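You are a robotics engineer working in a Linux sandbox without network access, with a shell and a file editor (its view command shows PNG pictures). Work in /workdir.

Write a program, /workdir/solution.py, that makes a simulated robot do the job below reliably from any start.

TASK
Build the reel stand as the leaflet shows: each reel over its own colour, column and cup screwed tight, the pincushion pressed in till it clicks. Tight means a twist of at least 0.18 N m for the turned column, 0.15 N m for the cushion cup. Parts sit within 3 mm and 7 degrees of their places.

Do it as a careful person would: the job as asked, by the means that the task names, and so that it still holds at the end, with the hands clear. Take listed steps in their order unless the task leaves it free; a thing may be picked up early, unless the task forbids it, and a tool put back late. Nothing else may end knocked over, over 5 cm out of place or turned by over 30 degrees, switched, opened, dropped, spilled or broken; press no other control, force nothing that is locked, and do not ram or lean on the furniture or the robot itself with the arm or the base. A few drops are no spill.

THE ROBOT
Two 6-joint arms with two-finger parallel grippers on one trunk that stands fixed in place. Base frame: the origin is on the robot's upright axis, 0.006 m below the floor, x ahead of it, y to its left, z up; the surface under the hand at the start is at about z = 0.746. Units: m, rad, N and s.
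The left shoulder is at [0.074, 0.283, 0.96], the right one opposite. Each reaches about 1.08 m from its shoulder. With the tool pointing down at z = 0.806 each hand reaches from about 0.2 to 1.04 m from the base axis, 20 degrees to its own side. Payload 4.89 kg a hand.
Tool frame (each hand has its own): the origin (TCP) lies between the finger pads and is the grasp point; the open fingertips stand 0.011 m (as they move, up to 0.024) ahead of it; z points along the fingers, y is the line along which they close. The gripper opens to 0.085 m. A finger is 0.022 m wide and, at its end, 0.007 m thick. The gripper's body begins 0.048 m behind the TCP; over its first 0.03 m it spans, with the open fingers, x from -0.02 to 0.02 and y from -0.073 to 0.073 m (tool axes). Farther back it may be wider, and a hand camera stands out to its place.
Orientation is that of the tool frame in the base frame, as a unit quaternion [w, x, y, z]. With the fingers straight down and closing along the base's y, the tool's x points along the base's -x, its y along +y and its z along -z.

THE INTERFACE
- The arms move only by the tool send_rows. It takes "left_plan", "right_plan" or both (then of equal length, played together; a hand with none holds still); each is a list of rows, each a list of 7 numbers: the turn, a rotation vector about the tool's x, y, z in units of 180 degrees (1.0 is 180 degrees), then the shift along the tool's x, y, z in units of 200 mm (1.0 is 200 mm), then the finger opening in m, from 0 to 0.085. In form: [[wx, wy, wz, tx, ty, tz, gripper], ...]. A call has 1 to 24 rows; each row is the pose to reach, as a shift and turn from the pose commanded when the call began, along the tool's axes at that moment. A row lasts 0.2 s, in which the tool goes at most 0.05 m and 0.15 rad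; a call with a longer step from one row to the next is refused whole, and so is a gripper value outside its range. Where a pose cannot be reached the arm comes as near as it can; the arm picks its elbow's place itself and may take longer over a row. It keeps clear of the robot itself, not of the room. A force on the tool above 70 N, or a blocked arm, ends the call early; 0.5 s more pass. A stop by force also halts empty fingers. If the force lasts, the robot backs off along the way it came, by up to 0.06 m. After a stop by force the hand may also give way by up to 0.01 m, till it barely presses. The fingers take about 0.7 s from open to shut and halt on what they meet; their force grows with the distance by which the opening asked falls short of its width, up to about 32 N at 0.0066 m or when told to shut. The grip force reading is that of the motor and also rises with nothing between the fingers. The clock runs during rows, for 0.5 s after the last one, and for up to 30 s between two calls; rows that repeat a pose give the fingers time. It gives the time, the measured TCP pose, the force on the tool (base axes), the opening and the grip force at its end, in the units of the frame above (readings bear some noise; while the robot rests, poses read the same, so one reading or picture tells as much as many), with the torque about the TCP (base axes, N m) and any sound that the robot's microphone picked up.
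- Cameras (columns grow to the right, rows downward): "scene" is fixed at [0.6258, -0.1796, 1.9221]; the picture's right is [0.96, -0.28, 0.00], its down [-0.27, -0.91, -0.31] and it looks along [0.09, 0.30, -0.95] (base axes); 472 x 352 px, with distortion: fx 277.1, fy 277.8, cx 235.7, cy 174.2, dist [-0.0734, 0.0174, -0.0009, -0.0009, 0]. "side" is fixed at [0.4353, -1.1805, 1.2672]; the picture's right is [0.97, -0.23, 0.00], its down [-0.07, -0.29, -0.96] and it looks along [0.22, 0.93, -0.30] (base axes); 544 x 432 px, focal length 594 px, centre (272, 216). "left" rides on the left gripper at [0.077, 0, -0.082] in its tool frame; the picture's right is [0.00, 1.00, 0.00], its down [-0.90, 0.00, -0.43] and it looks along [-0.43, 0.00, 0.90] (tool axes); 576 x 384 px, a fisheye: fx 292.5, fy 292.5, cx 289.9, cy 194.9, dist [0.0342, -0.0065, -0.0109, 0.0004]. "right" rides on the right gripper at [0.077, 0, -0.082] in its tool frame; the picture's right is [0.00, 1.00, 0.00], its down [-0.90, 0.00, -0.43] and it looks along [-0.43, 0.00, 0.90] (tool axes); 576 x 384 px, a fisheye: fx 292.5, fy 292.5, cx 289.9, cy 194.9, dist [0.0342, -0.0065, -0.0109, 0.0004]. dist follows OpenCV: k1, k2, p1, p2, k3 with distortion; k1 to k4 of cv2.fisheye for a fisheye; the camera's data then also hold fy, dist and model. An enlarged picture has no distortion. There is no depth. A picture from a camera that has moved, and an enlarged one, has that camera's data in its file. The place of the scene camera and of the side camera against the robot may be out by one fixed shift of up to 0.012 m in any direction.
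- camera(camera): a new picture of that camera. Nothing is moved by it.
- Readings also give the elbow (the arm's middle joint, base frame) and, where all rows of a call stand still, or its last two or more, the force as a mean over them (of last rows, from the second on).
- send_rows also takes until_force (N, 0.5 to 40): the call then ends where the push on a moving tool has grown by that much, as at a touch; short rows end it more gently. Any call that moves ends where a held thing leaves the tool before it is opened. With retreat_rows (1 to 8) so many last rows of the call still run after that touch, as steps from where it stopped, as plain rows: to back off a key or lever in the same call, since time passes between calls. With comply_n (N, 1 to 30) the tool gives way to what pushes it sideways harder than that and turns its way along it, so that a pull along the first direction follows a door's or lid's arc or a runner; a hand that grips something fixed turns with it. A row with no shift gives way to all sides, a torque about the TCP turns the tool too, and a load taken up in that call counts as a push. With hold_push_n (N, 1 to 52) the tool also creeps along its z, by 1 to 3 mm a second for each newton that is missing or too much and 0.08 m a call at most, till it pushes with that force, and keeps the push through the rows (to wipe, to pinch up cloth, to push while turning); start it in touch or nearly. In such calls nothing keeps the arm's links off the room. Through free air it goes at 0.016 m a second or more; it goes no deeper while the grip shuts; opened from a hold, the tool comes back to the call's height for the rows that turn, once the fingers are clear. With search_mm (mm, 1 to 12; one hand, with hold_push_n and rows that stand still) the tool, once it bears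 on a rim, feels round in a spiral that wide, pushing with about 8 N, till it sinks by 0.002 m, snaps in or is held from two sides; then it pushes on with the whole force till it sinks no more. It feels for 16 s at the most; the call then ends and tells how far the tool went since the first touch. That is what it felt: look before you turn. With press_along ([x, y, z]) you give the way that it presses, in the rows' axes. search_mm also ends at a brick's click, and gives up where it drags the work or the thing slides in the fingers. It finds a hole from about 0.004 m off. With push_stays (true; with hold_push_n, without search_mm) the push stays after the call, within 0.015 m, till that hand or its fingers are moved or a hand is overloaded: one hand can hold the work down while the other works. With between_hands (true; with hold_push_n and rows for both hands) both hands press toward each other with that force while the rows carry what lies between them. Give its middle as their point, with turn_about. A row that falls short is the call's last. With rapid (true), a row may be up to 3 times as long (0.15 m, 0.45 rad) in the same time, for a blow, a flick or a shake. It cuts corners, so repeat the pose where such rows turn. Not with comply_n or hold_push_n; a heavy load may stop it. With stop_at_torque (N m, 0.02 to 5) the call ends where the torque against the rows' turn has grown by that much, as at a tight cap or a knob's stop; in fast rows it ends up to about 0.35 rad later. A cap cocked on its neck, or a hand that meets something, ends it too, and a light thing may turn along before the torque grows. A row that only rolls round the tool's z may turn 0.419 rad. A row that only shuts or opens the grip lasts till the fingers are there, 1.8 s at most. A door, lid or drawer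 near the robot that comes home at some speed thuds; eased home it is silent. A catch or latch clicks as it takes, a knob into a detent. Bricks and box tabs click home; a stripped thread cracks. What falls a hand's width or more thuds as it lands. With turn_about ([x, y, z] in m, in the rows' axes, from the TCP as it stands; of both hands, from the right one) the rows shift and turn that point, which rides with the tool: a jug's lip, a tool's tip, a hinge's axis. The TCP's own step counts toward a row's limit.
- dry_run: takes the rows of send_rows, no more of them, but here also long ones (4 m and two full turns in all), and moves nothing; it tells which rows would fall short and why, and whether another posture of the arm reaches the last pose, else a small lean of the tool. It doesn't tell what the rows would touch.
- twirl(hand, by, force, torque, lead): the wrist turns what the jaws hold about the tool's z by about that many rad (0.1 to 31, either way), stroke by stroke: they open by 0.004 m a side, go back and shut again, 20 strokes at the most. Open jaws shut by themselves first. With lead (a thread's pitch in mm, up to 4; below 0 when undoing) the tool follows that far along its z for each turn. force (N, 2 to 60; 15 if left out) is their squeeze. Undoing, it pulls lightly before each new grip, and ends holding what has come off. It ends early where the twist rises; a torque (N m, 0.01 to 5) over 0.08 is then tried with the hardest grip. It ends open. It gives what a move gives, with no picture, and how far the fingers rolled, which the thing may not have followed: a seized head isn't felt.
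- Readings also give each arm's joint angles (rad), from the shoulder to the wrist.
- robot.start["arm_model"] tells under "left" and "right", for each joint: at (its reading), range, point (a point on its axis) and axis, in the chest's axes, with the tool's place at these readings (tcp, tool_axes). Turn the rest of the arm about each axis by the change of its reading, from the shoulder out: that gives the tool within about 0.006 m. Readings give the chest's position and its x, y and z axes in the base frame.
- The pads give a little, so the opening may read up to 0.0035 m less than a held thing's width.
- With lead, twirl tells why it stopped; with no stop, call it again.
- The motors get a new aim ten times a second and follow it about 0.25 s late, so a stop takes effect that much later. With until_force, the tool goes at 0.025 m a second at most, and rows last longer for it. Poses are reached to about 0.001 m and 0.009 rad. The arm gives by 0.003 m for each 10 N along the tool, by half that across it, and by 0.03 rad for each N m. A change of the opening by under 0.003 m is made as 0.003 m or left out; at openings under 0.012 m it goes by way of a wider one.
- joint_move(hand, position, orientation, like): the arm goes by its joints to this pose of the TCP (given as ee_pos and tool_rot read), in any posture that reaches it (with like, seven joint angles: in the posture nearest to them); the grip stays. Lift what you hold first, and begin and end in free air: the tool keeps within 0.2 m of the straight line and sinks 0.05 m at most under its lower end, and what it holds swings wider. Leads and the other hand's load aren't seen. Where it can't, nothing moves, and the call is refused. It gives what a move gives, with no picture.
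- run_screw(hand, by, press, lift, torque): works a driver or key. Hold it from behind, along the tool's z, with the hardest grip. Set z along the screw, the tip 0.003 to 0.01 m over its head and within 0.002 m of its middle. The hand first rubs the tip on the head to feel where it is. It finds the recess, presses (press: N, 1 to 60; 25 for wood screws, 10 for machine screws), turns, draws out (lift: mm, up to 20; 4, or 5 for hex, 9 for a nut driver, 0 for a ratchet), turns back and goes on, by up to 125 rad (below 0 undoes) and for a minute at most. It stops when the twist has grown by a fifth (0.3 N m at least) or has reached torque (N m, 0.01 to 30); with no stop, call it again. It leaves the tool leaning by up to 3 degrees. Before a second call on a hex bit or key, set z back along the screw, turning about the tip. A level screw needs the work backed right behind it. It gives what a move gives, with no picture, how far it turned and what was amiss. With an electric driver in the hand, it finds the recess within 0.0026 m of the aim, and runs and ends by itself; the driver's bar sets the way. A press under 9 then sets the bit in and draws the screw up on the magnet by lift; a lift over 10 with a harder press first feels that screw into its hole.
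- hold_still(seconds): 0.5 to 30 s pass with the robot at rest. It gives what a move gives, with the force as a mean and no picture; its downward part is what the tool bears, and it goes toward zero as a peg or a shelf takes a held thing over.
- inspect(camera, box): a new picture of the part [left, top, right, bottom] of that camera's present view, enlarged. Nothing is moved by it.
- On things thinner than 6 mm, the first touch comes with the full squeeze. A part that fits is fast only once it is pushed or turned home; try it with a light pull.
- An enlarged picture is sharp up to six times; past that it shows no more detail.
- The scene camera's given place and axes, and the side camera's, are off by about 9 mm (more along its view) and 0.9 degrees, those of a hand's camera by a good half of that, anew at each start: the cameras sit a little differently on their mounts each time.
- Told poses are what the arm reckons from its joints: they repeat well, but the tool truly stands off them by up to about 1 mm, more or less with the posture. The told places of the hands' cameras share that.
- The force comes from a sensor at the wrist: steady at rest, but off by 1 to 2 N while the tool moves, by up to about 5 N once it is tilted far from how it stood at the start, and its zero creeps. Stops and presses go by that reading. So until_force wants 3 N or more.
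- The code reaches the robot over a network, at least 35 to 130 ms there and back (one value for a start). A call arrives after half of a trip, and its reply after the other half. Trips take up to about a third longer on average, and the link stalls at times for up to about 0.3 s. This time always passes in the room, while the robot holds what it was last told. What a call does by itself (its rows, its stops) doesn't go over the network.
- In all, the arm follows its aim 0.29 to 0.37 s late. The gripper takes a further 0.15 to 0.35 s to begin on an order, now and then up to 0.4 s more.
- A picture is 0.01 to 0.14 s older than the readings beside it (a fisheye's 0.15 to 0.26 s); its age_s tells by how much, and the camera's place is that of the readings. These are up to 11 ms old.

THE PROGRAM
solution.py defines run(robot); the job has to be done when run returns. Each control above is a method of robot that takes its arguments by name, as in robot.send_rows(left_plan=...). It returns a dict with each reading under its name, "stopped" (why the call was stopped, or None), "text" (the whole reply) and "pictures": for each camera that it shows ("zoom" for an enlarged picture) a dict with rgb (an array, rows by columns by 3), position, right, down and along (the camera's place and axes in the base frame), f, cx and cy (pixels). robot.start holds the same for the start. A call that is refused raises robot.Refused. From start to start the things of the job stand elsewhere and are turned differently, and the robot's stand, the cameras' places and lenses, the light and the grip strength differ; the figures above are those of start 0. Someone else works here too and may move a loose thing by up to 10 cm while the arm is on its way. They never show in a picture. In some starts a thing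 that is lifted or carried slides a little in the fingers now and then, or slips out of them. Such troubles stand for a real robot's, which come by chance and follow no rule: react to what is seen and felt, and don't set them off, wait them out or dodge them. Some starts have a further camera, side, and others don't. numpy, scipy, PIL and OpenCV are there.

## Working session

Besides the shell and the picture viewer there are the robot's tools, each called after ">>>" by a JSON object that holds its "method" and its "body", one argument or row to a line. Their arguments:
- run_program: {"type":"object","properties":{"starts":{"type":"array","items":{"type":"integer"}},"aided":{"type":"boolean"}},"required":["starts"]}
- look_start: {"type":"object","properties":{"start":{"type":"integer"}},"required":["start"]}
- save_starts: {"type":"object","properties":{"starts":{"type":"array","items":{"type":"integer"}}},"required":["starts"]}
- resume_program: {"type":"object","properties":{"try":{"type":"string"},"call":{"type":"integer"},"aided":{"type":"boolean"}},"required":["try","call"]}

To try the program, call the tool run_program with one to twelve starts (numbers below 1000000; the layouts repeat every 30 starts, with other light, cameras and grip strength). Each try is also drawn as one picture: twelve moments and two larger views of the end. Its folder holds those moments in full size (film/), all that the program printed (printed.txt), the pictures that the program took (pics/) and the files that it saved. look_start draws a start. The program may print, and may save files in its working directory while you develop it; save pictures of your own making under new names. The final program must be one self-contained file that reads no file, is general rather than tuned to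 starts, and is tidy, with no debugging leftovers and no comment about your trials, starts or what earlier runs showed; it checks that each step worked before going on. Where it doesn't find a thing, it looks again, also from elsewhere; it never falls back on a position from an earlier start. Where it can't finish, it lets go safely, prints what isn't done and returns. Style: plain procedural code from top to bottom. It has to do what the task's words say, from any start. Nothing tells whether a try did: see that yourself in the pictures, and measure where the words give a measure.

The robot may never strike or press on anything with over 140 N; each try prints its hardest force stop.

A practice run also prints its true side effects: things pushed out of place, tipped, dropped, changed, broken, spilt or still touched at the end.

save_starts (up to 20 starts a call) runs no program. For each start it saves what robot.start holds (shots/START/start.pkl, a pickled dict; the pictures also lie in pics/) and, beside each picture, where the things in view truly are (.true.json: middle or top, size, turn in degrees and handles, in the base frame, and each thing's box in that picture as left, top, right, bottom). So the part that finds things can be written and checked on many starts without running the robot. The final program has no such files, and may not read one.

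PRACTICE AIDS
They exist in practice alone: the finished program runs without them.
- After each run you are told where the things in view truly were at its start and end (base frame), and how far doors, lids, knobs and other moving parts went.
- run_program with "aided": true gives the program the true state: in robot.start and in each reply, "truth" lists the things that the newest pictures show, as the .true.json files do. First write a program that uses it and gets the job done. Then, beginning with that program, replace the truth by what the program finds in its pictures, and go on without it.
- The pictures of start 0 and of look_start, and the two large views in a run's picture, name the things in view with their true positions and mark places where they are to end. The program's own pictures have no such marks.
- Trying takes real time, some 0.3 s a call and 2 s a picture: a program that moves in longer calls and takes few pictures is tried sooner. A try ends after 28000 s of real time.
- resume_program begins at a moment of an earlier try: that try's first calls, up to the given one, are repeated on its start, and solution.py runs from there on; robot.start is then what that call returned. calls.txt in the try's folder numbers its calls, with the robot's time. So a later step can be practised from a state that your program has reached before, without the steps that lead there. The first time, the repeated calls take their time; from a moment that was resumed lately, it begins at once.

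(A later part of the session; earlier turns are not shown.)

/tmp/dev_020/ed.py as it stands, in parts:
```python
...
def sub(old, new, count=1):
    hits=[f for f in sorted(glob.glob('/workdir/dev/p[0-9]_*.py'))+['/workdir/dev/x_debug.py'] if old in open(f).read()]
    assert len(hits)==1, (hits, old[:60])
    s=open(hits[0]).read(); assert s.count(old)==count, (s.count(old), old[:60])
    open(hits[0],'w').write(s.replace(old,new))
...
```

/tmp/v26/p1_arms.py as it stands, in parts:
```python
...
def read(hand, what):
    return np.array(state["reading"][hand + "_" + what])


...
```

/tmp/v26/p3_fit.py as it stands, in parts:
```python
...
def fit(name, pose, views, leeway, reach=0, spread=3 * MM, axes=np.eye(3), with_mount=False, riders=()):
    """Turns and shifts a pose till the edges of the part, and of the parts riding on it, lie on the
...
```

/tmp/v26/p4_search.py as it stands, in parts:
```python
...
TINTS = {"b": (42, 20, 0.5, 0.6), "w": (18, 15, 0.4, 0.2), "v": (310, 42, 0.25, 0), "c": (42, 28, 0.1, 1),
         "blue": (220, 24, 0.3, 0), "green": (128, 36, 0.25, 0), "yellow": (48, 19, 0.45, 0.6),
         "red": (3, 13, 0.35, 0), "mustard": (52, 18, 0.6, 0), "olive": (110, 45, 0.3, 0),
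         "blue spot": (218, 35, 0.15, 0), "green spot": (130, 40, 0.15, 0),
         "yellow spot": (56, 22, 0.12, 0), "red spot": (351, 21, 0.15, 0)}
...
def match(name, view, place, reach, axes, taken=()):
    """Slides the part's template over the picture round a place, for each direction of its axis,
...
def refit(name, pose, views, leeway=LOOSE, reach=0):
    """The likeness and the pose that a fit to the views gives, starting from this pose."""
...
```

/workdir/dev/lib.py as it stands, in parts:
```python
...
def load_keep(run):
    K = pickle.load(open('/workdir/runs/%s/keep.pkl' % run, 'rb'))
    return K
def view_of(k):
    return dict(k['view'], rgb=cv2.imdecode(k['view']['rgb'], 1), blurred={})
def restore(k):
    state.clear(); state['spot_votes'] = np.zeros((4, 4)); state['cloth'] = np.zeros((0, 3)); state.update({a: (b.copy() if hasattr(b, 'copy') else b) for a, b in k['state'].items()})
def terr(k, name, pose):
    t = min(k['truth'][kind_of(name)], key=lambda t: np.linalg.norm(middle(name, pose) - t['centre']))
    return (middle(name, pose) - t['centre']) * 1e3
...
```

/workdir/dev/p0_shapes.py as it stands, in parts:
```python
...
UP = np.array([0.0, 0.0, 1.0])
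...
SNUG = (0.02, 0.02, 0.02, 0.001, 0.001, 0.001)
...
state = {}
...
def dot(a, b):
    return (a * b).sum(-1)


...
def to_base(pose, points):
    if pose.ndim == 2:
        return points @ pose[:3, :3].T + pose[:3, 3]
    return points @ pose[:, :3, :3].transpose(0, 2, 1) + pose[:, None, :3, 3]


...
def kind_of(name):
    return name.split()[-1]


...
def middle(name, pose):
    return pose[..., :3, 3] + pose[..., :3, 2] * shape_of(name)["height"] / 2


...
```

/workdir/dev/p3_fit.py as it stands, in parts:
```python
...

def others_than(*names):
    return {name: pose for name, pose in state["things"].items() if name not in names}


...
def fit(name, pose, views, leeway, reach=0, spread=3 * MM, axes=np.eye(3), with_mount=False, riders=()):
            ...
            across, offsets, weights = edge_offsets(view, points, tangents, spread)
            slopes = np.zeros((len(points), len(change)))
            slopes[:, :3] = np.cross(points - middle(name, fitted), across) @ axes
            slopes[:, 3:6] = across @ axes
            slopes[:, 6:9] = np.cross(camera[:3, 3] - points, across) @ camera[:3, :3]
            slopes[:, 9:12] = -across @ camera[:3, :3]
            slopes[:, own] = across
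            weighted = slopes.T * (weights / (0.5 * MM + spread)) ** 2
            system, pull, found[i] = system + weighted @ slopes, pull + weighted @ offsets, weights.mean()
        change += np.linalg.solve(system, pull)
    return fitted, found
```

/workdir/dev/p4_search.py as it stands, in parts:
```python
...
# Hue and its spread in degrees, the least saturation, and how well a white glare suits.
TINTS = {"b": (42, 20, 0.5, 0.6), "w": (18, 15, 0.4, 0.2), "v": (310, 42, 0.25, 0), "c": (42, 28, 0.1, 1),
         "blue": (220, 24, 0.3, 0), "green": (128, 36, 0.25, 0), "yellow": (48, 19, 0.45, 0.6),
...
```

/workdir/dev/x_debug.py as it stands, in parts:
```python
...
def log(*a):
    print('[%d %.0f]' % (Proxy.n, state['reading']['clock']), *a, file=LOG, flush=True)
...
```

```bash
cd /workdir && cat dev/p6_job.py dev/x_debug.py dev/x_drop.py
```

```text
# ---------------------------------------------------------------- finding out what lies where

def calibrate(hand):
    """Finds how the hand's camera sits on its mount, from five views of the foot."""
    centre, views = middle("foot", state["things"]["foot"]), []
    for slant, roll in ((40, -1.5), (15, -0.7), (45, 0.01), (40, 1.5), (30, 0.7)):
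        views += look(centre, 0.09, 0.22, [hand], slant, views, ["foot"], roll)
    if len(views) < 4:
        return False
    score, pose = best_of(best_of(search("foot", [view], [centre], 0.03)) for view in views)
    if score < FOUND:
        return False
    for reach in (0.03, 0.012):
        pose, found = fit("foot", pose, views, (0.1, 0.1, 0.1, 0.02, 0.02, 0.02), reach, with_mount=True)
    if np.median(found) < 0.36 or found.min() < 0.22:
        state["camera_error"][hand] = np.eye(4)
        return False
    state["things"]["foot"] = pose
    return True


def fit_board(views):
    """The board's exact pose. Its height follows from the foot, which rests on it or on the table."""
    hull = to_base(state["things"]["foot"], SHAPES["foot"]["hull"])
    sole = hull[hull[:, 2] < hull[:, 2].min() + 3 * MM].mean(0)
    board = find_board(views, sole[2], 3 * MM)
    if box_distance(BOARD, to_local(board, sole)) > 0.02:
        board = find_board(views, sole[2] - TABLE[1][2], 3 * MM)
    level = (1e-6, 1e-6, 0.05, 0.03, 0.03, 1e-5)
    board = fit("board", board, views, level, spread=8 * MM)[0]
    for axis in (0, 1):
        fits = [fit("board", shifted(board, k * RIM * board[:3, axis]), views, level, spread=2 * MM)
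                for k in range(-2, 3)]
        board = best_of((found.mean(), fitted) for fitted, found in fits)[1]
    return board


def locate(name, views, places, sure):
    """Finds a loose part in wide views. What isn't as like it as this is examined closely."""
    things = state["things"]
    before = {name: things[name]} if name in things else {}
    for score, pose in search(name, views, places, 0.045)[:4]:
        things[name] = pose
        if score > sure or score > 0.18 and examine(name, SIDE):
            return True
        del things[name]
    things.update(before)
    return False


def take_stock(views, places, wanted=None):
    """Seeks every loose part that these wide views don't show where it was."""
    things = state["things"]
    if "tier" in state["built"]:
        places = np.vstack([places, to_base(things["tier"], SPOTS + 0.012 * UP)])
    for name in ("foot", "tier", "column", "dish", "cup", "pincushion", "washer") + REELS + PINS:
        if name in state["built"] or name in things and not showing(views, middle(name, things[name])):
            continue
        if name not in things or refit(name, things[name], views, SNUG)[0] < 0.25:
            locate(name, views, places, 1 if name == wanted else SURE)


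def get_bearings():
    """Finds the board, calibrates the hands' cameras and finds the parts."""
    for hand in SIDE:
        travel(hand, park_pose(hand))
        state["working"] = None
    scene = make_view(command("camera", camera="scene")["pictures"]["scene"])
    state["board"] = find_board([scene], ROUGH_BOARD_HEIGHT, 5 * MM)
    waiting = ["right", "left"]
    for slant in (24, 12, 36, 24):
        views, places = survey(slant)
        score, foot = best_of(best_of(search("foot", [view], places, 0.045)) for view in views[2:-2])
        if score > FOUND:
            state["things"]["foot"] = foot
            waiting = list(itertools.dropwhile(calibrate, waiting))
        if not waiting:
            state["board"] = fit_board(views)
            state["things"].update(zip(PINS, frame(origin=to_base(state["board"], BLOCK_HOLES))))
            take_stock(views, places)
            return True
    return False


def cloth_round(name, views):
    """Points round a part that lies among the clothes at which the views show cloth."""
    steps = np.linspace(-0.06, 0.06, 41)
    points = middle(name, state["things"][name]) + grid(steps, steps, -0.005)
    shown = np.array([in_sight(view, points, state["things"]) for view in views])
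    colours = np.vstack([sample(view, points[None]) for view in views])
    dyed = np.max([colour_match(dye, colours) for dye in ("mustard", "olive", "blue")], axis=0) > 0.6
    return points[(dyed | ~shown).all(0) & shown.any(0) & among_clothes(name, state["things"][name])]


def examine(name, hands):
    """Looks closely where a loose part should lie, and tells whether it is there."""
    pose = state["things"][name]
    centre = middle(name, pose)
    views = look_twice(centre, shape_of(name)["size"] + 0.03, 0.22, hands, [name])
    found = [refit(name, pose, views)]
    for tilts in (None, range(10, 180, 20)):
        found += search(name, views, [centre], 0.025, tilts)
        score, pose = best_of(result for result in found if len(showing(views, middle(name, result[1]))) == 2)
        if score > SURE:
            break
    if score > FOUND:
        state["things"][name] = pose
        state["cloth"] = cloth_round(name, views)
    return score > FOUND


def look_around(centre):
    """Two wide views of the surroundings of a point, and the places to search in them."""
    centre = np.r_[centre[:2], state["board"][2, 3] + 0.015]
    steps = np.linspace(-0.12, 0.12, 4)
    return look_twice(centre, 0.17, 0.36, SIDE, PARTS), centre + grid(steps, steps)


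def seek(name):
    """Finds a part that isn't where it should be: round about there, then all over the table."""
    things = state["things"]
    for slant in (None, 24, 38, 10) if name in things else (24, 38, 10):
        views, places = survey(slant) if slant else look_around(middle(name, things.pop(name)))
        take_stock(views, places, name)
        if name in things:
            return True
    return False


def spot_colours():
    """The colour of each of the tier's spots, going by all looks at the stand so far."""
    return max(itertools.permutations(range(4)), key=lambda order: state["spot_votes"][range(4), order].sum())


def turn_tier_to_colours(pose, views):
    """The tier's pose turned about its axis till each spot lies on its colour; in doubt, by little."""
    turned = pose @ frame(spins(120))
    scores = np.array([spot_scores(one, views) for one in turned])
    suiting = scores[:, range(4), spot_colours()] if state["spot_votes"].any() else scores.max(1)
    little = angle_between(turned[:, :3, 0], pose[:3, 0]) < 46
    return turned[np.argmax(suiting.sum(1) * np.where(little, 1, 0.7))]


def follow_stand(views, reach):
    """Finds the stand as a whole, which may have been shifted or turned. Tells whether it was seen."""
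    things = state["things"]
    anchor = "tier" if "tier" in state["built"] else "foot"
    guesses = [things[anchor], refit(anchor, things[anchor], views, LEVEL, reach)[1]]
    if anchor == "tier":
        _, pose = best_of(refit(anchor, guess, views, LEVEL) for guess in guesses)
        pose = turn_tier_to_colours(pose, views)
        guesses = [guess for guess in guesses if angle_between(guess[:3, 0], pose[:3, 0]) < 20]
        guesses += [pose @ frame(turn(angle * UP)) for angle in (-0.1, 0, 0.1)]
    fits = [fit(anchor, guess, views, LEVEL, riders=state["built"]) for guess in guesses if views]
    score, pose = best_of((found.mean(), fitted) for fitted, found in fits)
    if score <= FOUND:
        return False
    if anchor == "tier":
        state["spot_votes"] += spot_scores(pose, views)
    motion = pose @ np.linalg.inv(things[anchor])
    things.update({name: motion @ things[name] for name in state["built"]})
    return True


def check_stand(hand, focus):
    """Measures the stand and its uppermost parts anew with this hand's camera. Gives those seen."""
    things, built = state["things"], state["built"]
    state["seen"], state["stand_seen_by"] = [], None
    for _ in range(3):
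        views = look_twice(middle(focus, things[focus]), 0.1, 0.22, [hand], [focus, "foot", "tier"])
        if follow_stand(views, 0.03):
            state["stand_seen_by"], state["board"][2, 3] = hand, things["foot"][2, 3]
            break
        follow_stand(look_twice(things["foot"][:3, 3], 0.2, 0.42, SIDE, PARTS), 0.13)
    for name in built[1:] if state["stand_seen_by"] else ():
        if name not in map(base_of, built[1:]):
            seated = frame(things[name][:3, :3], seat_of(name)[1][:3, 3])
            score, pose = best_of(refit(name, guess, views, SNUG) for guess in (things[name], seated))
            if score > FOUND:
                things[name] = pose
                state["seen"].append(name)
    return state["seen"]


# ---------------------------------------------------------------- building

def base_of(name):
    return PINS[spot_colours().index(REELS.index(name))] if name in REELS else SEATS[kind_of(name)][0]


def seat_of(name):
    """The goal of a part on the stand."""
    _, height, entry = SEATS[kind_of(name)]
    aside = SPOTS[PINS.index(name)] * [1, 1, 0] if name in PINS else 0
    seat, mouth = to_base(state["things"][base_of(name)], aside + np.outer([height, height + entry], MM * UP))
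    return 0, frame(origin=np.r_[mouth[:2], seat[2]]), entry * MM


def sits(name, proud=2.5 * MM):
    pose = state["things"][name]
    x, y, z = pose[:3, 3] - seat_of(name)[1][:3, 3]
    return np.hypot(x, y) < 3 * MM and abs(z) < proud and tilt_of(pose) < 6


def goals_of(name, attempt):
    """Where the part may go next. From among the clothes it is first lifted onto the board."""
    pose = state["things"][name]
    if name == "foot":
        return stand_sites()
    if among_clothes(name, pose):
        return spare_places(name, pose)
    return [seat_of(name)] + spare_places(name, pose, 20 * (attempt + 1))


def set_aside(name):
    goals = spare_places(name, state["things"][name])
    plan = plan_move(name, SIDE, goals)
    plan = plan and examine(name, [plan["hand"]]) and plan_move(name, [plan["hand"]], goals)
    return bool(plan) and move_part(name, plan)


def make_room(name):
    """Sets aside one of the loose parts that are nearest to this one or to the stand."""
    things = state["things"]
    gaps = {other: min(np.linalg.norm((middle(other, pose) - middle(near, things[near]))[:2]) - shape_of(near)["size"]
                       for near in (name, "foot")) - shape_of(other)["size"]
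            for other, pose in others_than(name, *state["built"], *PINS).items()}
    return any(set_aside(other) for other in sorted(gaps, key=gaps.get) if gaps[other] < 0.04)


def add_part(name):
    """Brings a part to its place, by way of the board where it needs a new grip or the other hand."""
    things = state["things"]
    state["failures"].clear()
    for attempt in range(12):
        if name not in things and not seek(name):
            return False
        if not goals_of(name, attempt):
            state["built"].append(name)
            return True
        plan = plan_move(name, SIDE, goals_of(name, attempt))
        hands = [plan["hand"]] if plan else list(SIDE)
        if plan and state["built"] and state["stand_seen_by"] != plan["hand"]:
            check_stand(plan["hand"], base_of(name))
            if not state["stand_seen_by"]:
                return False
        if not examine(name, hands):
            if not seek(name):
                return False
            continue
        if name != "foot" and sits(name, 5 * MM):
            state["built"].append(name)
            return True
        if name in REELS and not make_sure_of(base_of(name)):
            return False
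        plan = plan_move(name, hands, goals_of(name, attempt))
        if not plan:
            if len(hands) > 1:
                make_room(name)
        elif not move_part(name, plan):
            state["stand_seen_by"] = None
            take_stock(*look_around(middle(name, things[name])))
        elif name != "foot" and np.array_equal(plan["goal"][1], seat_of(name)[1]):
            state["built"].append(name)
            if name in check_stand(plan["hand"], name) and sits(name, 5 * MM):
                return True
            state["built"].pop()
    return False


def make_sure_of(name):
    """Examines a built part that the last look at the stand didn't show, and puts it back if it is off."""
    if name in state["seen"] or name in check_stand(state["working"], name):
        return True
    state["built"].remove(name)
    return add_part(name)


def from_above(name):
    """The hand and the tool pose that grip a built part straight from above."""
    grip, choices = grips(kind_of(name))[0][:1], []
    for hand in SIDE:
        costs, tools = grip_costs(hand, name, seat_of(name)[1], grip, 0.03)
        choices.append((-costs[0] - 8 * (hand != state["stand_seen_by"]), hand, tools[0]))
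    return best_of(choices)[1:]


def twist_reached(hand, angle, torque):
    stopped = command("twirl", hand=hand, by=angle, lead=1.1, torque=torque)["stopped"]
    state["opening"][hand] = float(read(hand, "opening"))
    return "twist" in (stopped or "")


def screw_tight(name):
    """Runs a part down its thread with a light twist, then tightens it."""
    for _ in range(5):
        hand, tool = from_above(name)
        tight = False
        if hand == state["stand_seen_by"] and reach_round(hand, name, shifted(tool, 2 * MM * UP)):
            run_down = twist_reached(hand, 31, 0.07)
            if not state["reading"]["stopped"]:
                run_down = twist_reached(hand, 12, 0.07)
            tight = run_down and twist_reached(hand, 0.5, TIGHTENING_TORQUES[name])
            let_go(hand, name)
        if name in check_stand(hand, name) and tight and sits(name, 1.8 * MM):
            return True
    return False


def clicked():
    return any("snap" in sound or "click" in sound for sound in state["sounds"])


def press_home(name):
    """Presses on the part with both fingertips, harder and harder till it clicks."""
    for _ in range(3):
        if clicked():
            break
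        hand, tool = from_above(name)
        tool[2, 3] = state["things"][name][2, 3] + shape_of(name)["height"] + fingertip(0.02)
        set_fingers(hand, 0.02)
        if travel(hand, shifted(tool, 0.015 * UP)):
            if go_straight(hand, shifted(tool, -0.01 * UP), 0.003, until_force=5):
                for force in (15, 25, 35, 45, 52):
                    if not clicked():
                        send(hand, [tool_pose(hand)] * 12, hold_push_n=force)
            withdraw(hand, 0.04 * UP)
        check_stand(hand, name)
    return clicked() and sits(name)


def build(name):
    state["sounds"].clear()
    if not add_part(name):
        return False
    if name in TIGHTENING_TORQUES:
        return screw_tight(name)
    return name != "pincushion" or press_home(name)


def run(robot):
    state.clear()
    state.update(robot=robot, reading=robot.start, things={}, built=[], held={}, failures=[], sounds=[], seen=[],
                 working=None, stand_seen_by=None, spot_votes=np.zeros((4, 4)), cloth=np.zeros((0, 3)),
                 opening=dict.fromkeys(SIDE, 0.085), camera_error=dict.fromkeys(SIDE, np.eye(4)))
    state["lens"] = {hand: make_view(robot.start["pictures"][hand], hand) for hand in SIDE}
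    done = list(itertools.takewhile(build, PARTS)) if get_bearings() else []
    missing = [name for name in PARTS if name not in done or name in REELS and not make_sure_of(name)]
    if state["working"]:
        travel(state["working"], park_pose(state["working"]))
    print("Not done: " + ", ".join(missing) if missing else "The reel stand is built.")


import pickle, time, traceback
np.set_printoptions(suppress=True, linewidth=200, precision=1)
LOG = open('log.txt', 'w'); TRUTH = {}; NOTES = []; KEEP = []; T0 = time.time(); LIMIT = 3300
def log(*a):
    print('[%d %.0f]' % (Proxy.n, state['reading']['clock']), *a, file=LOG, flush=True)
def note(s): NOTES.append('%s@%d' % (s, Proxy.n)); log('NOTE', s)
class Proxy:
    n = 0
    def __init__(s, robot):
        s.r = robot; s.start = robot.start; s.Refused = robot.Refused; s.note(robot.start)
    def note(s, r):
        for k in set(t['name'] for t in r.get('truth') or []):
            TRUTH[k.split()[-1]] = [t for t in r['truth'] if t['name'] == k]
    def __getattr__(s, tool):
        def call(**a):
            if time.time() - T0 > LIMIT: raise RuntimeError('watchdog')
            try: r = getattr(s.r, tool)(**a)
            except s.Refused as e: note('REFUSED'); log(tool, str(e)[:300]); raise
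            Proxy.n += 1; s.note(r); state['reading'] = state['reading'] | r
            opts = {k: v for k, v in a.items() if not k.endswith('_plan') and k not in ('seconds', 'hand', 'press_along')}
            if r['stopped'] or 'heard' in r['text'] or (opts and tool not in ('inspect', 'camera')):
                h = a.get('hand') or ('left' if 'left_plan' in a else 'right' if 'right_plan' in a else state['working'])
                extra = ' | '.join(l for l in r['text'].split('\n') if l.strip() and not l.startswith(('left_', 'right_', 'chest', 'clock', 'truth', 'left joints', 'right joints', 'stops so far')))
                extra = re.sub(r'; the commanded pose[^|]*|stopped in row \d+( \(\w+ hand\))?: ', '', extra).replace('the force on the tool changed by as much as was asked', 'touch')
                log('     ', tool[:5], *opts.values(), 'p', np.array(r[h + '_ee_pos']) * 1e3, 'F', np.array(r[h + '_wrist_force']), 'o', r[h + '_opening'], 'STOP' * bool(r['stopped']), extra[:500])
                if r['stopped'] and not opts: note('STOP:' + extra[:28])
                for snd in re.findall('heard: (.*)', r['text']):
                    if 'snap' not in snd: note(snd[:20])
            return r
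        return call
def err(name, pose):
    if kind_of(name) not in TRUTH: return 'at %s tilt %.1f' % (middle(name, pose) * 1e3, tilt_of(pose))
    t = min(TRUTH[kind_of(name)], key=lambda t: np.linalg.norm(middle(name, pose) - t['centre']))
    return 'at %s err %s tilt %.1f/%s' % ((middle(name, pose) * 1e3).round(), (middle(name, pose) - t['centre']) * 1e3, tilt_of(pose), t.get('tilt'))
def snapshot():
    return {k: (v.copy() if hasattr(v, 'copy') else v) for k, v in state.items() if k not in ('robot', 'reading', 'lens')}
def wrap(name, before=None, after=None):
    f = globals()[name]
    def g(*a, **k):
        b = before(*a, **k) if before else None
        r = f(*a, **k)
        if after: after(r, b, *a, **k)
        return r
    globals()[name] = g
LAST = {}
def a_enlarge(r, b, *a):
    for v in r: KEEP.append(dict(n=Proxy.n, state=snapshot(), truth=dict(TRUTH), view=dict(v, blurred={}, rgb=cv2.imencode('.jpg', v['rgb'], [1, 95])[1])))
wrap('enlarge', after=a_enlarge)
wrap('refit', after=lambda r, b, name, *a, **k: LAST.setdefault(name, []).append(r[0]))
wrap('fit', after=lambda r, b, name, *a, **k: LAST.setdefault('whole' if k.get('riders') else 'fit', []).append(r[1].mean() if k.get('riders') else r[1]))
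def clear(*a): LAST.clear()
def a_examine(r, b, name, hands):
    log('examine', name, state['working'], '%.2f' % max(LAST.get(name, [0])), err(name, state['things'][name]))
    if not r: note('unseen ' + name)
wrap('examine', clear, a_examine)
def off(n): return (state['things'][n] - seat_of(n)[1])[:3, 3] * 1e3 if n != 'foot' else ''
def a_check(r, b, hand, focus):
    n = state['built'][-1]
    log('stand', hand, '%02.0f:' % (100 * max(LAST.get('whole', [0]))), ' '.join('%02.0f' % (100 * max(LAST[k][-2:])) for k in state['built'] if k in LAST), n, 'off', off(n), err(n, state['things'][n]), 'moved', (state['things']['foot'] - b)[:3, 3] * 1e3)
    if n not in r and n != 'foot': note('notonstand ' + n)
    if 'tier' in state['built'] and 'tier' in TRUTH:
        p = state['things']['tier']; e = (np.degrees(np.arctan2(p[1, 0], p[0, 0])) + 90 * spot_colours().index(0) - TRUTH['tier'][0]['yaw'] + 45) % 360 - 180
        if abs(e) > 5 or ''.join(map(str, spot_colours())) not in '0321032': note('WRONGCOLOUR')
wrap('check_stand', lambda h, f: clear() or state['things']['foot'], a_check)
def a_hold(r, b, hand):
    name, hold = state['held'][hand]; d = (middle(name, hold) - middle(name, b)) * 1e3; a = angle_between(hold[:3, 2], b[:3, 2])
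    log('  hold', r, '%.2f %.2f %d' % (LAST['fit'][1][0], np.max(LAST['fit']), 0) if r else '', 'o', read(hand, 'opening'), 'moved', d, '%.1f' % a, err(name, tool_pose(hand) @ hold))
    if not r: note('lost ' + name)
    elif np.linalg.norm(d) > 3.5 or a > 7: note('slid %s %.0f %.0f' % (name, np.linalg.norm(d), a))
wrap('measure_hold', lambda h: clear() or state['held'][h][1], a_hold)
def b_move(name, plan):
    g = np.linalg.inv(plan['start']) @ plan['tool']; w, h, _ = np.array(GRIPS[kind_of(name)]) * MM
    log('move', name, plan['hand'], 'pitch %.0f lean %.0f' % (angle_between(g[:3, 2], -UP), angle_between(plan['tool'][:3, 2], -UP)), 'pad', (to_local(g, h * UP) - fingertip(w) * UP)[::2] * 1e3, 'to', plan['goal'][1][:3, 3] * 1e3, 'T%.0f' % tilt_of(plan['goal'][1]), 'entry', plan['goal'][2])
wrap('move_part', b_move, lambda r, b, name, plan: r or note('movefail ' + name))
wrap('reach_round', clear, lambda r, b, hand, name, tool: log('  reach', r, ['%.2f' % q[0] for q in LAST.get('fit', [])], (tool_pose(hand) - tool)[:3, 3] * 1e3))
def a_lower(r, b, hand, goal, entry):
    log('  lower', r, ((tool_pose(hand) @ state['held'][hand][1]) - goal)[:3, 3] * 1e3)
    if not r: note('lowerfail ' + state['held'][hand][0])
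wrap('lower', after=a_lower)
wrap('route', after=lambda r, b, *a: r is None and log('  noroute'))
wrap('calibrate', clear, lambda r, b, hand: log('calibrate', hand, r, (LAST.get('fit', [0])[-1] * 100), err('foot', state['things']['foot'])))
wrap('seek', after=lambda r, b, name: note('seek %s %s' % (name, r)))
wrap('make_room', after=lambda r, b, name: note('room %s %s' % (name, r)))
def a_stock(r, b, *a):
    log('stock', 'missing', [n for n in PARTS if n not in state['things']], 'new', ' '.join('%s%sT%.0f' % (n[:4], (to_local(state['board'], middle(n, p))[:2] * 100).round().astype(int), tilt_of(p)) for n, p in state['things'].items() if b.get(n) is not p))
wrap('take_stock', lambda *a: dict(state['things']), a_stock)
def b_build(name):
    log('BUILD', 'real', round(time.time() - T0), name); pickle.dump(dict(snapshot(), lens=state['lens']), open('state%d.pkl' % Proxy.n, 'wb'))
wrap('build', b_build)
_run = run
def run(robot):
    try: _run(Proxy(robot))
    except Exception: print(traceback.format_exc()[-600:])
    print('; '.join(NOTES)[:300])
    pickle.dump(KEEP, open('keep.pkl', 'wb'))

# practice only: open the fingers once for some parts in mid carry, while the arm moves
DROPPED = set(); _follow = follow; _command = command; RNG = None; ARMED = []
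def command(tool, **a):
    if ARMED and tool == 'send_rows':
        hand, name = ARMED.pop(); rows = np.array(a[hand + '_plan']); k = RNG.integers(0, max(len(rows) - 3, 1))
        rows[k:, 6] = GRIPS[kind_of(name)][0] * MM + 0.008
        _command(tool, **{hand + '_plan': rows[:k + 5].tolist()})
        r = _command(tool, **{hand + '_plan': [[0, 0, 0, 0, 0, 0, 0]] * 5})
        note('DROP %s' % name); log('dropped at', (tool_pose(hand)[:3, 3] - state['board'][2, 3] * UP) * 1e3, k, len(rows))
        return r | {'stopped': 'dropped'}
    return _command(tool, **a)
def follow(hand, path, step=0.045, **options):
    global RNG
    if hand in state['held'] and len(path) > 30 and state['held'][hand][0] not in DROPPED:
        name = state['held'][hand][0]; DROPPED.add(name)
        RNG = RNG or np.random.default_rng(int(abs(state['board'][:3, 3]).sum() * 200) + 1)
        if RNG.random() < DROP_CHANCE.get(kind_of(name), 0): ARMED.append((hand, name))
    return _follow(hand, path, step, **options)
DROP_CHANCE = dict(foot=.3, washer=.4, tier=.4, column=.5, pin=.35, reel=.35, dish=.6, cup=.6, pincushion=.7)
LIMIT = 7000
_note = note
def note(s):
    if s.startswith(('lowerfail', 'lost', 'movefail')): log('NOTE', s)
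    else: _note(s)
```

```bash
cd /workdir && cat /tmp/pin.py; echo ------; cat /tmp/pin3.py; echo ------; cat /tmp/pin4.py; echo -----; cat dev/lib.py; echo ----; cat dev/ed.py; cat dev/stats.py
```

```text
exec(open('/workdir/dev/lib.py').read())
def at(run,n):
    K=load_keep(run); k=[k for k in K if k['n']>n][0]; restore(k)
    state['reading']={}
    for h in SIDE:
        p=k['view']['tool'] if h==k['view']['hand'] else park_pose(h); q=Rotation.from_matrix(p[:3,:3]).as_quat()
        state['reading'][h+'_tool_rot']=np.roll(q,1); state['reading'][h+'_ee_pos']=p[:3,3]
    state['lens']=pickle.load(open(glob.glob('/workdir/runs/%s/state*.pkl'%run)[0],'rb'))['lens']
    return K,k
def desc(name,g):
    w,h,_=np.array(GRIPS[kind_of(name)])*MM
    return 'pitch %.0f pad %s'%(np.degrees(np.arctan2(-g[0,2],-g[2,2])),((to_local(g,h*UP)-fingertip(w)*UP)[::2]*1e3).round())
def table(name,hand):
    G,c=grips(kind_of(name)); a,t=grip_costs(hand,name,state['things'][name],G,.02); s=seat_of(name); b,_=grip_costs(hand,name,s[1],G,s[2])
    print(' | '.join('%s own %.0f pick %.0f seat %.0f'%(desc(name,G[i]),c[i],a[i],b[i]) for i in range(len(G)) if np.isfinite(a[i]) and G[i][0,2]<0))
def showplan(name,attempt=0):
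    p=plan_move(name,SIDE,goals_of(name,attempt))
    print(p and (p['hand'],'pitch %.0f lean %.0f'%(angle_between(p['tool'][:3,2],-p['start'][:3,2]),angle_between(p['tool'][:3,2],-UP)),p['goal'][0],p['goal'][1][:3,3],tilt_of(p['goal'][1]),p['goal'][2]))
if __name__=='__main__':
    for run,n,name in (('026_start243',287,'first pin'),('026_start236',316,'fourth pin')):
        K,k=at(run,n); print(run,state['board'][2,3],terr(k,name,state['things'][name]),state['things'][name][:3,2],[t['foot_top_z'] for t in k['truth']['foot']]); table(name,'right'); showplan(name)
------
exec(open('/tmp/pin.py').read().split("if __name__")[0])
def full(name):
    p=plan_move(name,SIDE,goals_of(name,1))
    if not p: return 'NONE'
    g=np.linalg.inv(p['start'])@p['tool']; c=grip_costs(p['hand'],name,p['start'],g[None],.02)[0][0]
    return '%s p%.0f l%.0f c%.0f'%('seat' if p['goal'][0]==0 else 'hole' if p['goal'][2] else 'spare',angle_between(g[:3,2],-UP),angle_between(p['tool'][:3,2],-UP),c)
for run,n,name in (('026_start243',260,'first pin'),('026_start243',287,'first pin'),('026_start236',316,'fourth pin'),('026_start241',333,'fourth pin'),('026_start241',367,'fourth pin')):
    K,k=at(run,n); state['failures']=[]; print(run,full(name),end=' -> '); state['board'][2,3]=state['things']['foot'][2,3]; print(full(name),state['board'][2,3])
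rng=np.random.default_rng(0); T=state['things']; c=T['foot'][:3,3]
for lo,hi,z in ((.03,.06,.06),(.065,.09,.005),(.09,.12,.005),(.12,.3,.005)):
    out=[]
    while len(out)<12:
        a,b=rng.random(2)*2*np.pi; r=rng.uniform(lo,hi)
        p=resting(name,pose_about(name,turn(b*UP)@turn([0,np.radians(95),0]),c+[r*np.cos(a),r*np.sin(a),z]))
        sk=to_base(p,SHAPES['pin']['skin'][:,:3])
        if min(part_distance(*o,sk).min() for o in others_than(name,'tier').items())<.001 or (z>.03 and np.hypot(*(sk-c)[:,:2].T).min()<.018) or abs(to_local(state['board'],p[:3,3])[0])>.2: continue
        T[name]=p; out.append('%.0f:%s'%(r*1e3,full(name)))
    print(' | '.join(out))
------
exec(open('/tmp/pin.py').read().split("if __name__")[0])
src=open('/workdir/dev/p3_fit.py').read()
variants={'old':src,'bal':src.replace('weights.mean()','np.average(weights, weights=1 / dot(across @ (across.T @ across), across))')}
cases=[]
for run in ['021_start145','026_start241','026_start237','026_start243','026_start234','026_start240','026_start244','022_start153','022_start156']:
    K=load_keep(run); cnt=0
    for l in open('/workdir/runs/%s/log.txt'%run):
        m=re.match(r'\[(\d+) \d+\] examine (\w+ pin) \w+ ([\d.]+)',l)
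        if not m: continue
        n=int(m[1]); ks=[k for k in K if k['n']<=n][-2:]; restore(ks[-1]); p=state['things'][m[2]]
        if tilt_of(p)<5 and cnt>1 or run=='026_start243' and cnt>3 or cnt>40: continue
        cnt+=1; cases.append((run[9:],n,m[2],ks))
var=sys.argv[1]; exec(variants[var.split('-')[0]])
if '-' in var: TINTS['b']=(38,20,.5,.6)
R={'true':[],'tier':[],'false':[]}
for run,n,name,ks in cases:
    restore(ks[-1]); views=[view_of(k) for k in ks]; p=state['things'][name]
    f=[refit(name,p,views)]+search(name,views,[middle(name,p)],.025)
    if best_of(f)[0]<.4: f+=search(name,views,[middle(name,p)],.025,range(10,180,20))
    s,p=best_of(f); e=np.linalg.norm(terr(ks[-1],name,p))
    R['false' if e>3 else 'tier' if tilt_of(p)>45 and p[2,3]>state['board'][2,3]+.03 else 'true'].append(round(s*100))
print(var,{k:' '.join(map(str,sorted(v))) for k,v in R.items()})
-----
import sys, glob, pickle, time
for f in sorted(glob.glob('/workdir/dev/p[0-9]_*.py')):
    exec(compile(open(f).read(), f, 'exec'))
np.set_printoptions(suppress=True, linewidth=200, precision=2)
def draw(view, name, pose, img=None, col=(0,255,255), screens={}):
    if img is None: img = view['rgb'].copy()
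    P, T = part_edges(name, pose, eye_of(view))
    P = P[in_sight(view, P, screens)]
    for x, y in np.round(project(view, P)).astype(int):
        img[y:y+2, x:x+2] = col
    return img
def sheet(ims, cols, path='/workdir/pics/a.png', size=None):
    if size: ims = [cv2.resize(m, (size, size), interpolation=cv2.INTER_AREA) for m in ims]
    h = max(m.shape[0] for m in ims); w = max(m.shape[1] for m in ims)
    M = np.zeros((h * ((len(ims) + cols - 1) // cols), w * min(cols, len(ims)), 3), 'u1')
    for i, m in enumerate(ims): M[i // cols * h:i // cols * h + m.shape[0], i % cols * w:i % cols * w + m.shape[1]] = m
    cv2.imwrite(path, M[..., ::-1])
def load_keep(run):
    K = pickle.load(open('/workdir/runs/%s/keep.pkl' % run, 'rb'))
    return K
def view_of(k):
    return dict(k['view'], rgb=cv2.imdecode(k['view']['rgb'], 1), blurred={})
def restore(k):
    state.clear(); state['spot_votes'] = np.zeros((4, 4)); state['cloth'] = np.zeros((0, 3)); state.update({a: (b.copy() if hasattr(b, 'copy') else b) for a, b in k['state'].items()})
def terr(k, name, pose):
    t = min(k['truth'][kind_of(name)], key=lambda t: np.linalg.norm(middle(name, pose) - t['centre']))
    return (middle(name, pose) - t['centre']) * 1e3
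def calls_of(run, word):
    return [int(l[1:].split()[0]) for l in open('/workdir/runs/%s/log.txt' % run) if l.split('] ', 1)[-1].strip().startswith(word)]
----
import glob
def sub(old, new, count=1):
    hits=[f for f in sorted(glob.glob('/workdir/dev/p[0-9]_*.py'))+['/workdir/dev/x_debug.py'] if old in open(f).read()]
    assert len(hits)==1, (hits, old[:60])
    s=open(hits[0]).read(); assert s.count(old)==count, (s.count(old), old[:60])
    open(hits[0],'w').write(s.replace(old,new))
def func(name, new):
    import re
    for f in sorted(glob.glob('/workdir/dev/p[0-9]_*.py')):
        s=open(f).read(); m=re.search(r'^def %s\(.*?(?=\n\n\n|\n*\Z)'%name, s, re.S|re.M)
        if m: open(f,'w').write(s[:m.start()]+new.strip('\n')+s[m.end():]); return
    raise KeyError(name)
import sys,glob,re,collections,numpy as np
S=collections.defaultdict(list)
def vec(l,k):
    m=re.search(k+r' \[([^\]]*)\]',l); return np.array(m.group(1).split(),float) if m else np.zeros(3)
for f in sorted(sum((glob.glob('/workdir/runs/%s*/log.txt'%a) for a in sys.argv[1:]),[])):
    s=f.split('start')[1].split('/')[0]; cur=''
    for l in open(f):
        n=l[1:].split()[0]; b=l.split('] ',1)[-1].strip(); w=b.split(); tag=f'{s}@{n}'
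        if w[0]=='BUILD': cur=w[-1]
        if w[0]=='calibrate' and w[2]=='True': S['calib min'].append((vec(b,'True').min()/100,tag))
        if w[0]=='examine':
            S['examine '+cur].append((float(re.search(r'(left|right) ([\d.]+)',b).group(2)),tag)); S['-examine xy'].append((-np.hypot(*vec(b,'err')[:2]),tag+cur)); S['-examine z'].append((-abs(vec(b,'err')[2]),tag+cur))
        if w[0]=='reach' and "'" in b: S['reach'].append((float(b.split("'")[1]),tag+cur))
        if w[0]=='hold' and w[1]=='True':
            S['hold'].append((max(map(float,w[2:5])),tag+cur)); S['-hold xy'].append((-np.hypot(*vec(b,'err')[:2]),tag+cur)); S['-hold moved'].append((-np.linalg.norm(vec(b,'moved')),tag+cur))
        if w[0]=='stand':
            nums=re.match(r'stand \w+ (\d+): ([\d ]*)',b); S['stand whole'].append((int(nums.group(1))/100,tag+cur))
            if nums.group(2).split(): S['stand '+cur].append((int(nums.group(2).split()[-1])/100,tag))
            S['-stand off xy'].append((-np.hypot(*vec(b,'off')[:2]),tag+cur)); S['-stand moved'].append((-np.linalg.norm(vec(b,'moved')[:2]),tag+cur))
        if b.startswith('send_ 9 5'): S['searches'].append((float('sank' in b),tag+cur))
for k in sorted(S): print('%-18s n%3d med %.2f |'%(k,len(S[k]),abs(np.median([v for v,_ in S[k]]))),'  '.join('%.2f %s'%(abs(v),t) for v,t in sorted(S[k])[:12 if k=='searches' else 4]))
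```

```bash
cd /workdir && mkdir -p /tmp/v27 && cp dev/p*_*.py /tmp/v27/ && cat > /tmp/e1.py <<'EOF'
exec(open('/workdir/dev/ed.py').read())
sub('''            system, pull, found[i] = system + weighted @ slopes, pull + weighted @ offsets, weights.mean()
''','''            system, pull = system + weighted @ slopes, pull + weighted @ offsets
            found[i] = share_found(across, weights)
''')
sub('''def others_than(*names):''','''def share_found(across, weights):
    """The share of the edge points that were found. Edges count the less, the more run the same way."""
    return np.average(weights, weights=1 / dot(across @ (across.T @ across), across))


def others_than(*names):''')
sub('"b": (42, 20, 0.5, 0.6)','"b": (38, 20, 0.5, 0.6)')
EOF
python3 /tmp/e1.py && cat > /tmp/cmp.py <<'EOF'
import sys
exec(open('/workdir/dev/lib.py').read())
import collections
if sys.argv[1]=='old':
    share_found=lambda a,w:w.mean(); TINTS['b']=(42,20,.5,.6)
R=collections.defaultdict(list)
for d in sorted(glob.glob('/workdir/runs/025_*')):
    run=d.split('/')[-1]; K=load_keep(run)
    for l in open(d+'/log.txt'):
        m=re.match(r'\[(\d+) \d+\] examine (.*?) (left|right) ([\d.]+)',l)
        if m and float(m[4])>.33:
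            n=int(m[1]); ks=[k for k in K if k['n']<=n][-2:]; nx=[k for k in K if k['n']>n]
            if not nx or m[2] not in nx[0]['state']['things']: continue
            restore(nx[0]); name=m[2]; views=[view_of(k) for k in ks]
            s,p=refit(name,state['things'][name],views)
            if np.linalg.norm(terr(ks[-1],name,p))<4: R[kind_of(name)].append(round(s*100))
        m=re.match(r'\[(\d+) \d+\]   reach True',l)
        if m:
            n=int(m[1]); k=[k for k in K if k['n']<=n][-1]; restore(k); v=view_of(k)
            name=min(state['things'],key=lambda q:np.linalg.norm(middle(q,state['things'][q])-to_base(v['tool'],.06*UP)))
            R['reach '+kind_of(name)].append(round(100*fit(name,state['things'][name],[v],SNUG)[1][0]))
for k,v in sorted(R.items()): print(sys.argv[1],k,len(v),sorted(v)[:6],np.median(v))
EOF
(python3 /tmp/cmp.py old > /tmp/o1 & python3 /tmp/cmp.py new > /tmp/o2; wait); paste /tmp/o1 /tmp/o2 | column -t -s$'\t'
```

```text
bash: column: command not found
```

```bash
paste /tmp/o1 /tmp/o2
```

```text
old column 15 [50, 53, 55, 57, 57, 57] 57.0	new column 15 [50, 53, 55, 56, 57, 57] 57.0
old cup 13 [59, 60, 62, 63, 64, 64] 65.0	new cup 13 [59, 60, 62, 63, 64, 64] 64.0
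old dish 13 [58, 59, 60, 60, 61, 62] 63.0	new dish 13 [61, 61, 62, 65, 65, 65] 66.0
old foot 8 [47, 53, 59, 60, 61, 61] 60.5	new foot 8 [47, 52, 59, 60, 61, 61] 60.5
old pin 48 [55, 55, 56, 57, 59, 59] 63.0	new pin 48 [49, 51, 51, 52, 52, 54] 59.5
old pincushion 15 [43, 55, 57, 58, 60, 60] 61.0	new pincushion 15 [45, 57, 57, 59, 59, 61] 61.0
old reach column 24 [44, 53, 55, 61, 61, 62] 68.0	new reach column 24 [44, 54, 55, 59, 60, 61] 67.5
old reach cup 25 [63, 63, 64, 67, 67, 67] 74.0	new reach cup 25 [63, 63, 64, 67, 67, 67] 74.0
old reach dish 12 [69, 72, 73, 73, 76, 76] 76.0	new reach dish 12 [69, 72, 73, 73, 76, 76] 76.0
old reach foot 8 [60, 62, 63, 64, 66, 67] 65.0	new reach foot 8 [59, 62, 62, 63, 66, 66] 64.5
old reach pin 48 [54, 60, 61, 62, 62, 62] 67.0	new reach pin 48 [51, 54, 55, 55, 55, 56] 61.0
old reach pincushion 13 [38, 53, 53, 53, 57, 59] 61.0	new reach pincushion 13 [39, 53, 54, 56, 58, 60] 61.0
old reach reel 48 [64, 66, 69, 69, 69, 69] 81.0	new reach reel 48 [63, 66, 68, 69, 69, 69] 80.5
old reach tier 14 [68, 68, 68, 69, 70, 70] 72.0	new reach tier 14 [68, 68, 69, 69, 70, 71] 72.0
old reach washer 14 [71, 73, 77, 77, 82, 83] 85.0	new reach washer 14 [71, 73, 77, 77, 82, 83] 85.0
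old reel 56 [48, 49, 51, 52, 53, 56] 71.0	new reel 56 [48, 49, 51, 51, 53, 56] 71.0
old tier 15 [45, 46, 47, 48, 50, 50] 53.0	new tier 15 [45, 46, 47, 48, 50, 50] 53.0
old washer 15 [62, 62, 63, 66, 70, 70] 72.0	new washer 15 [63, 65, 65, 67, 69, 71] 72.0
```

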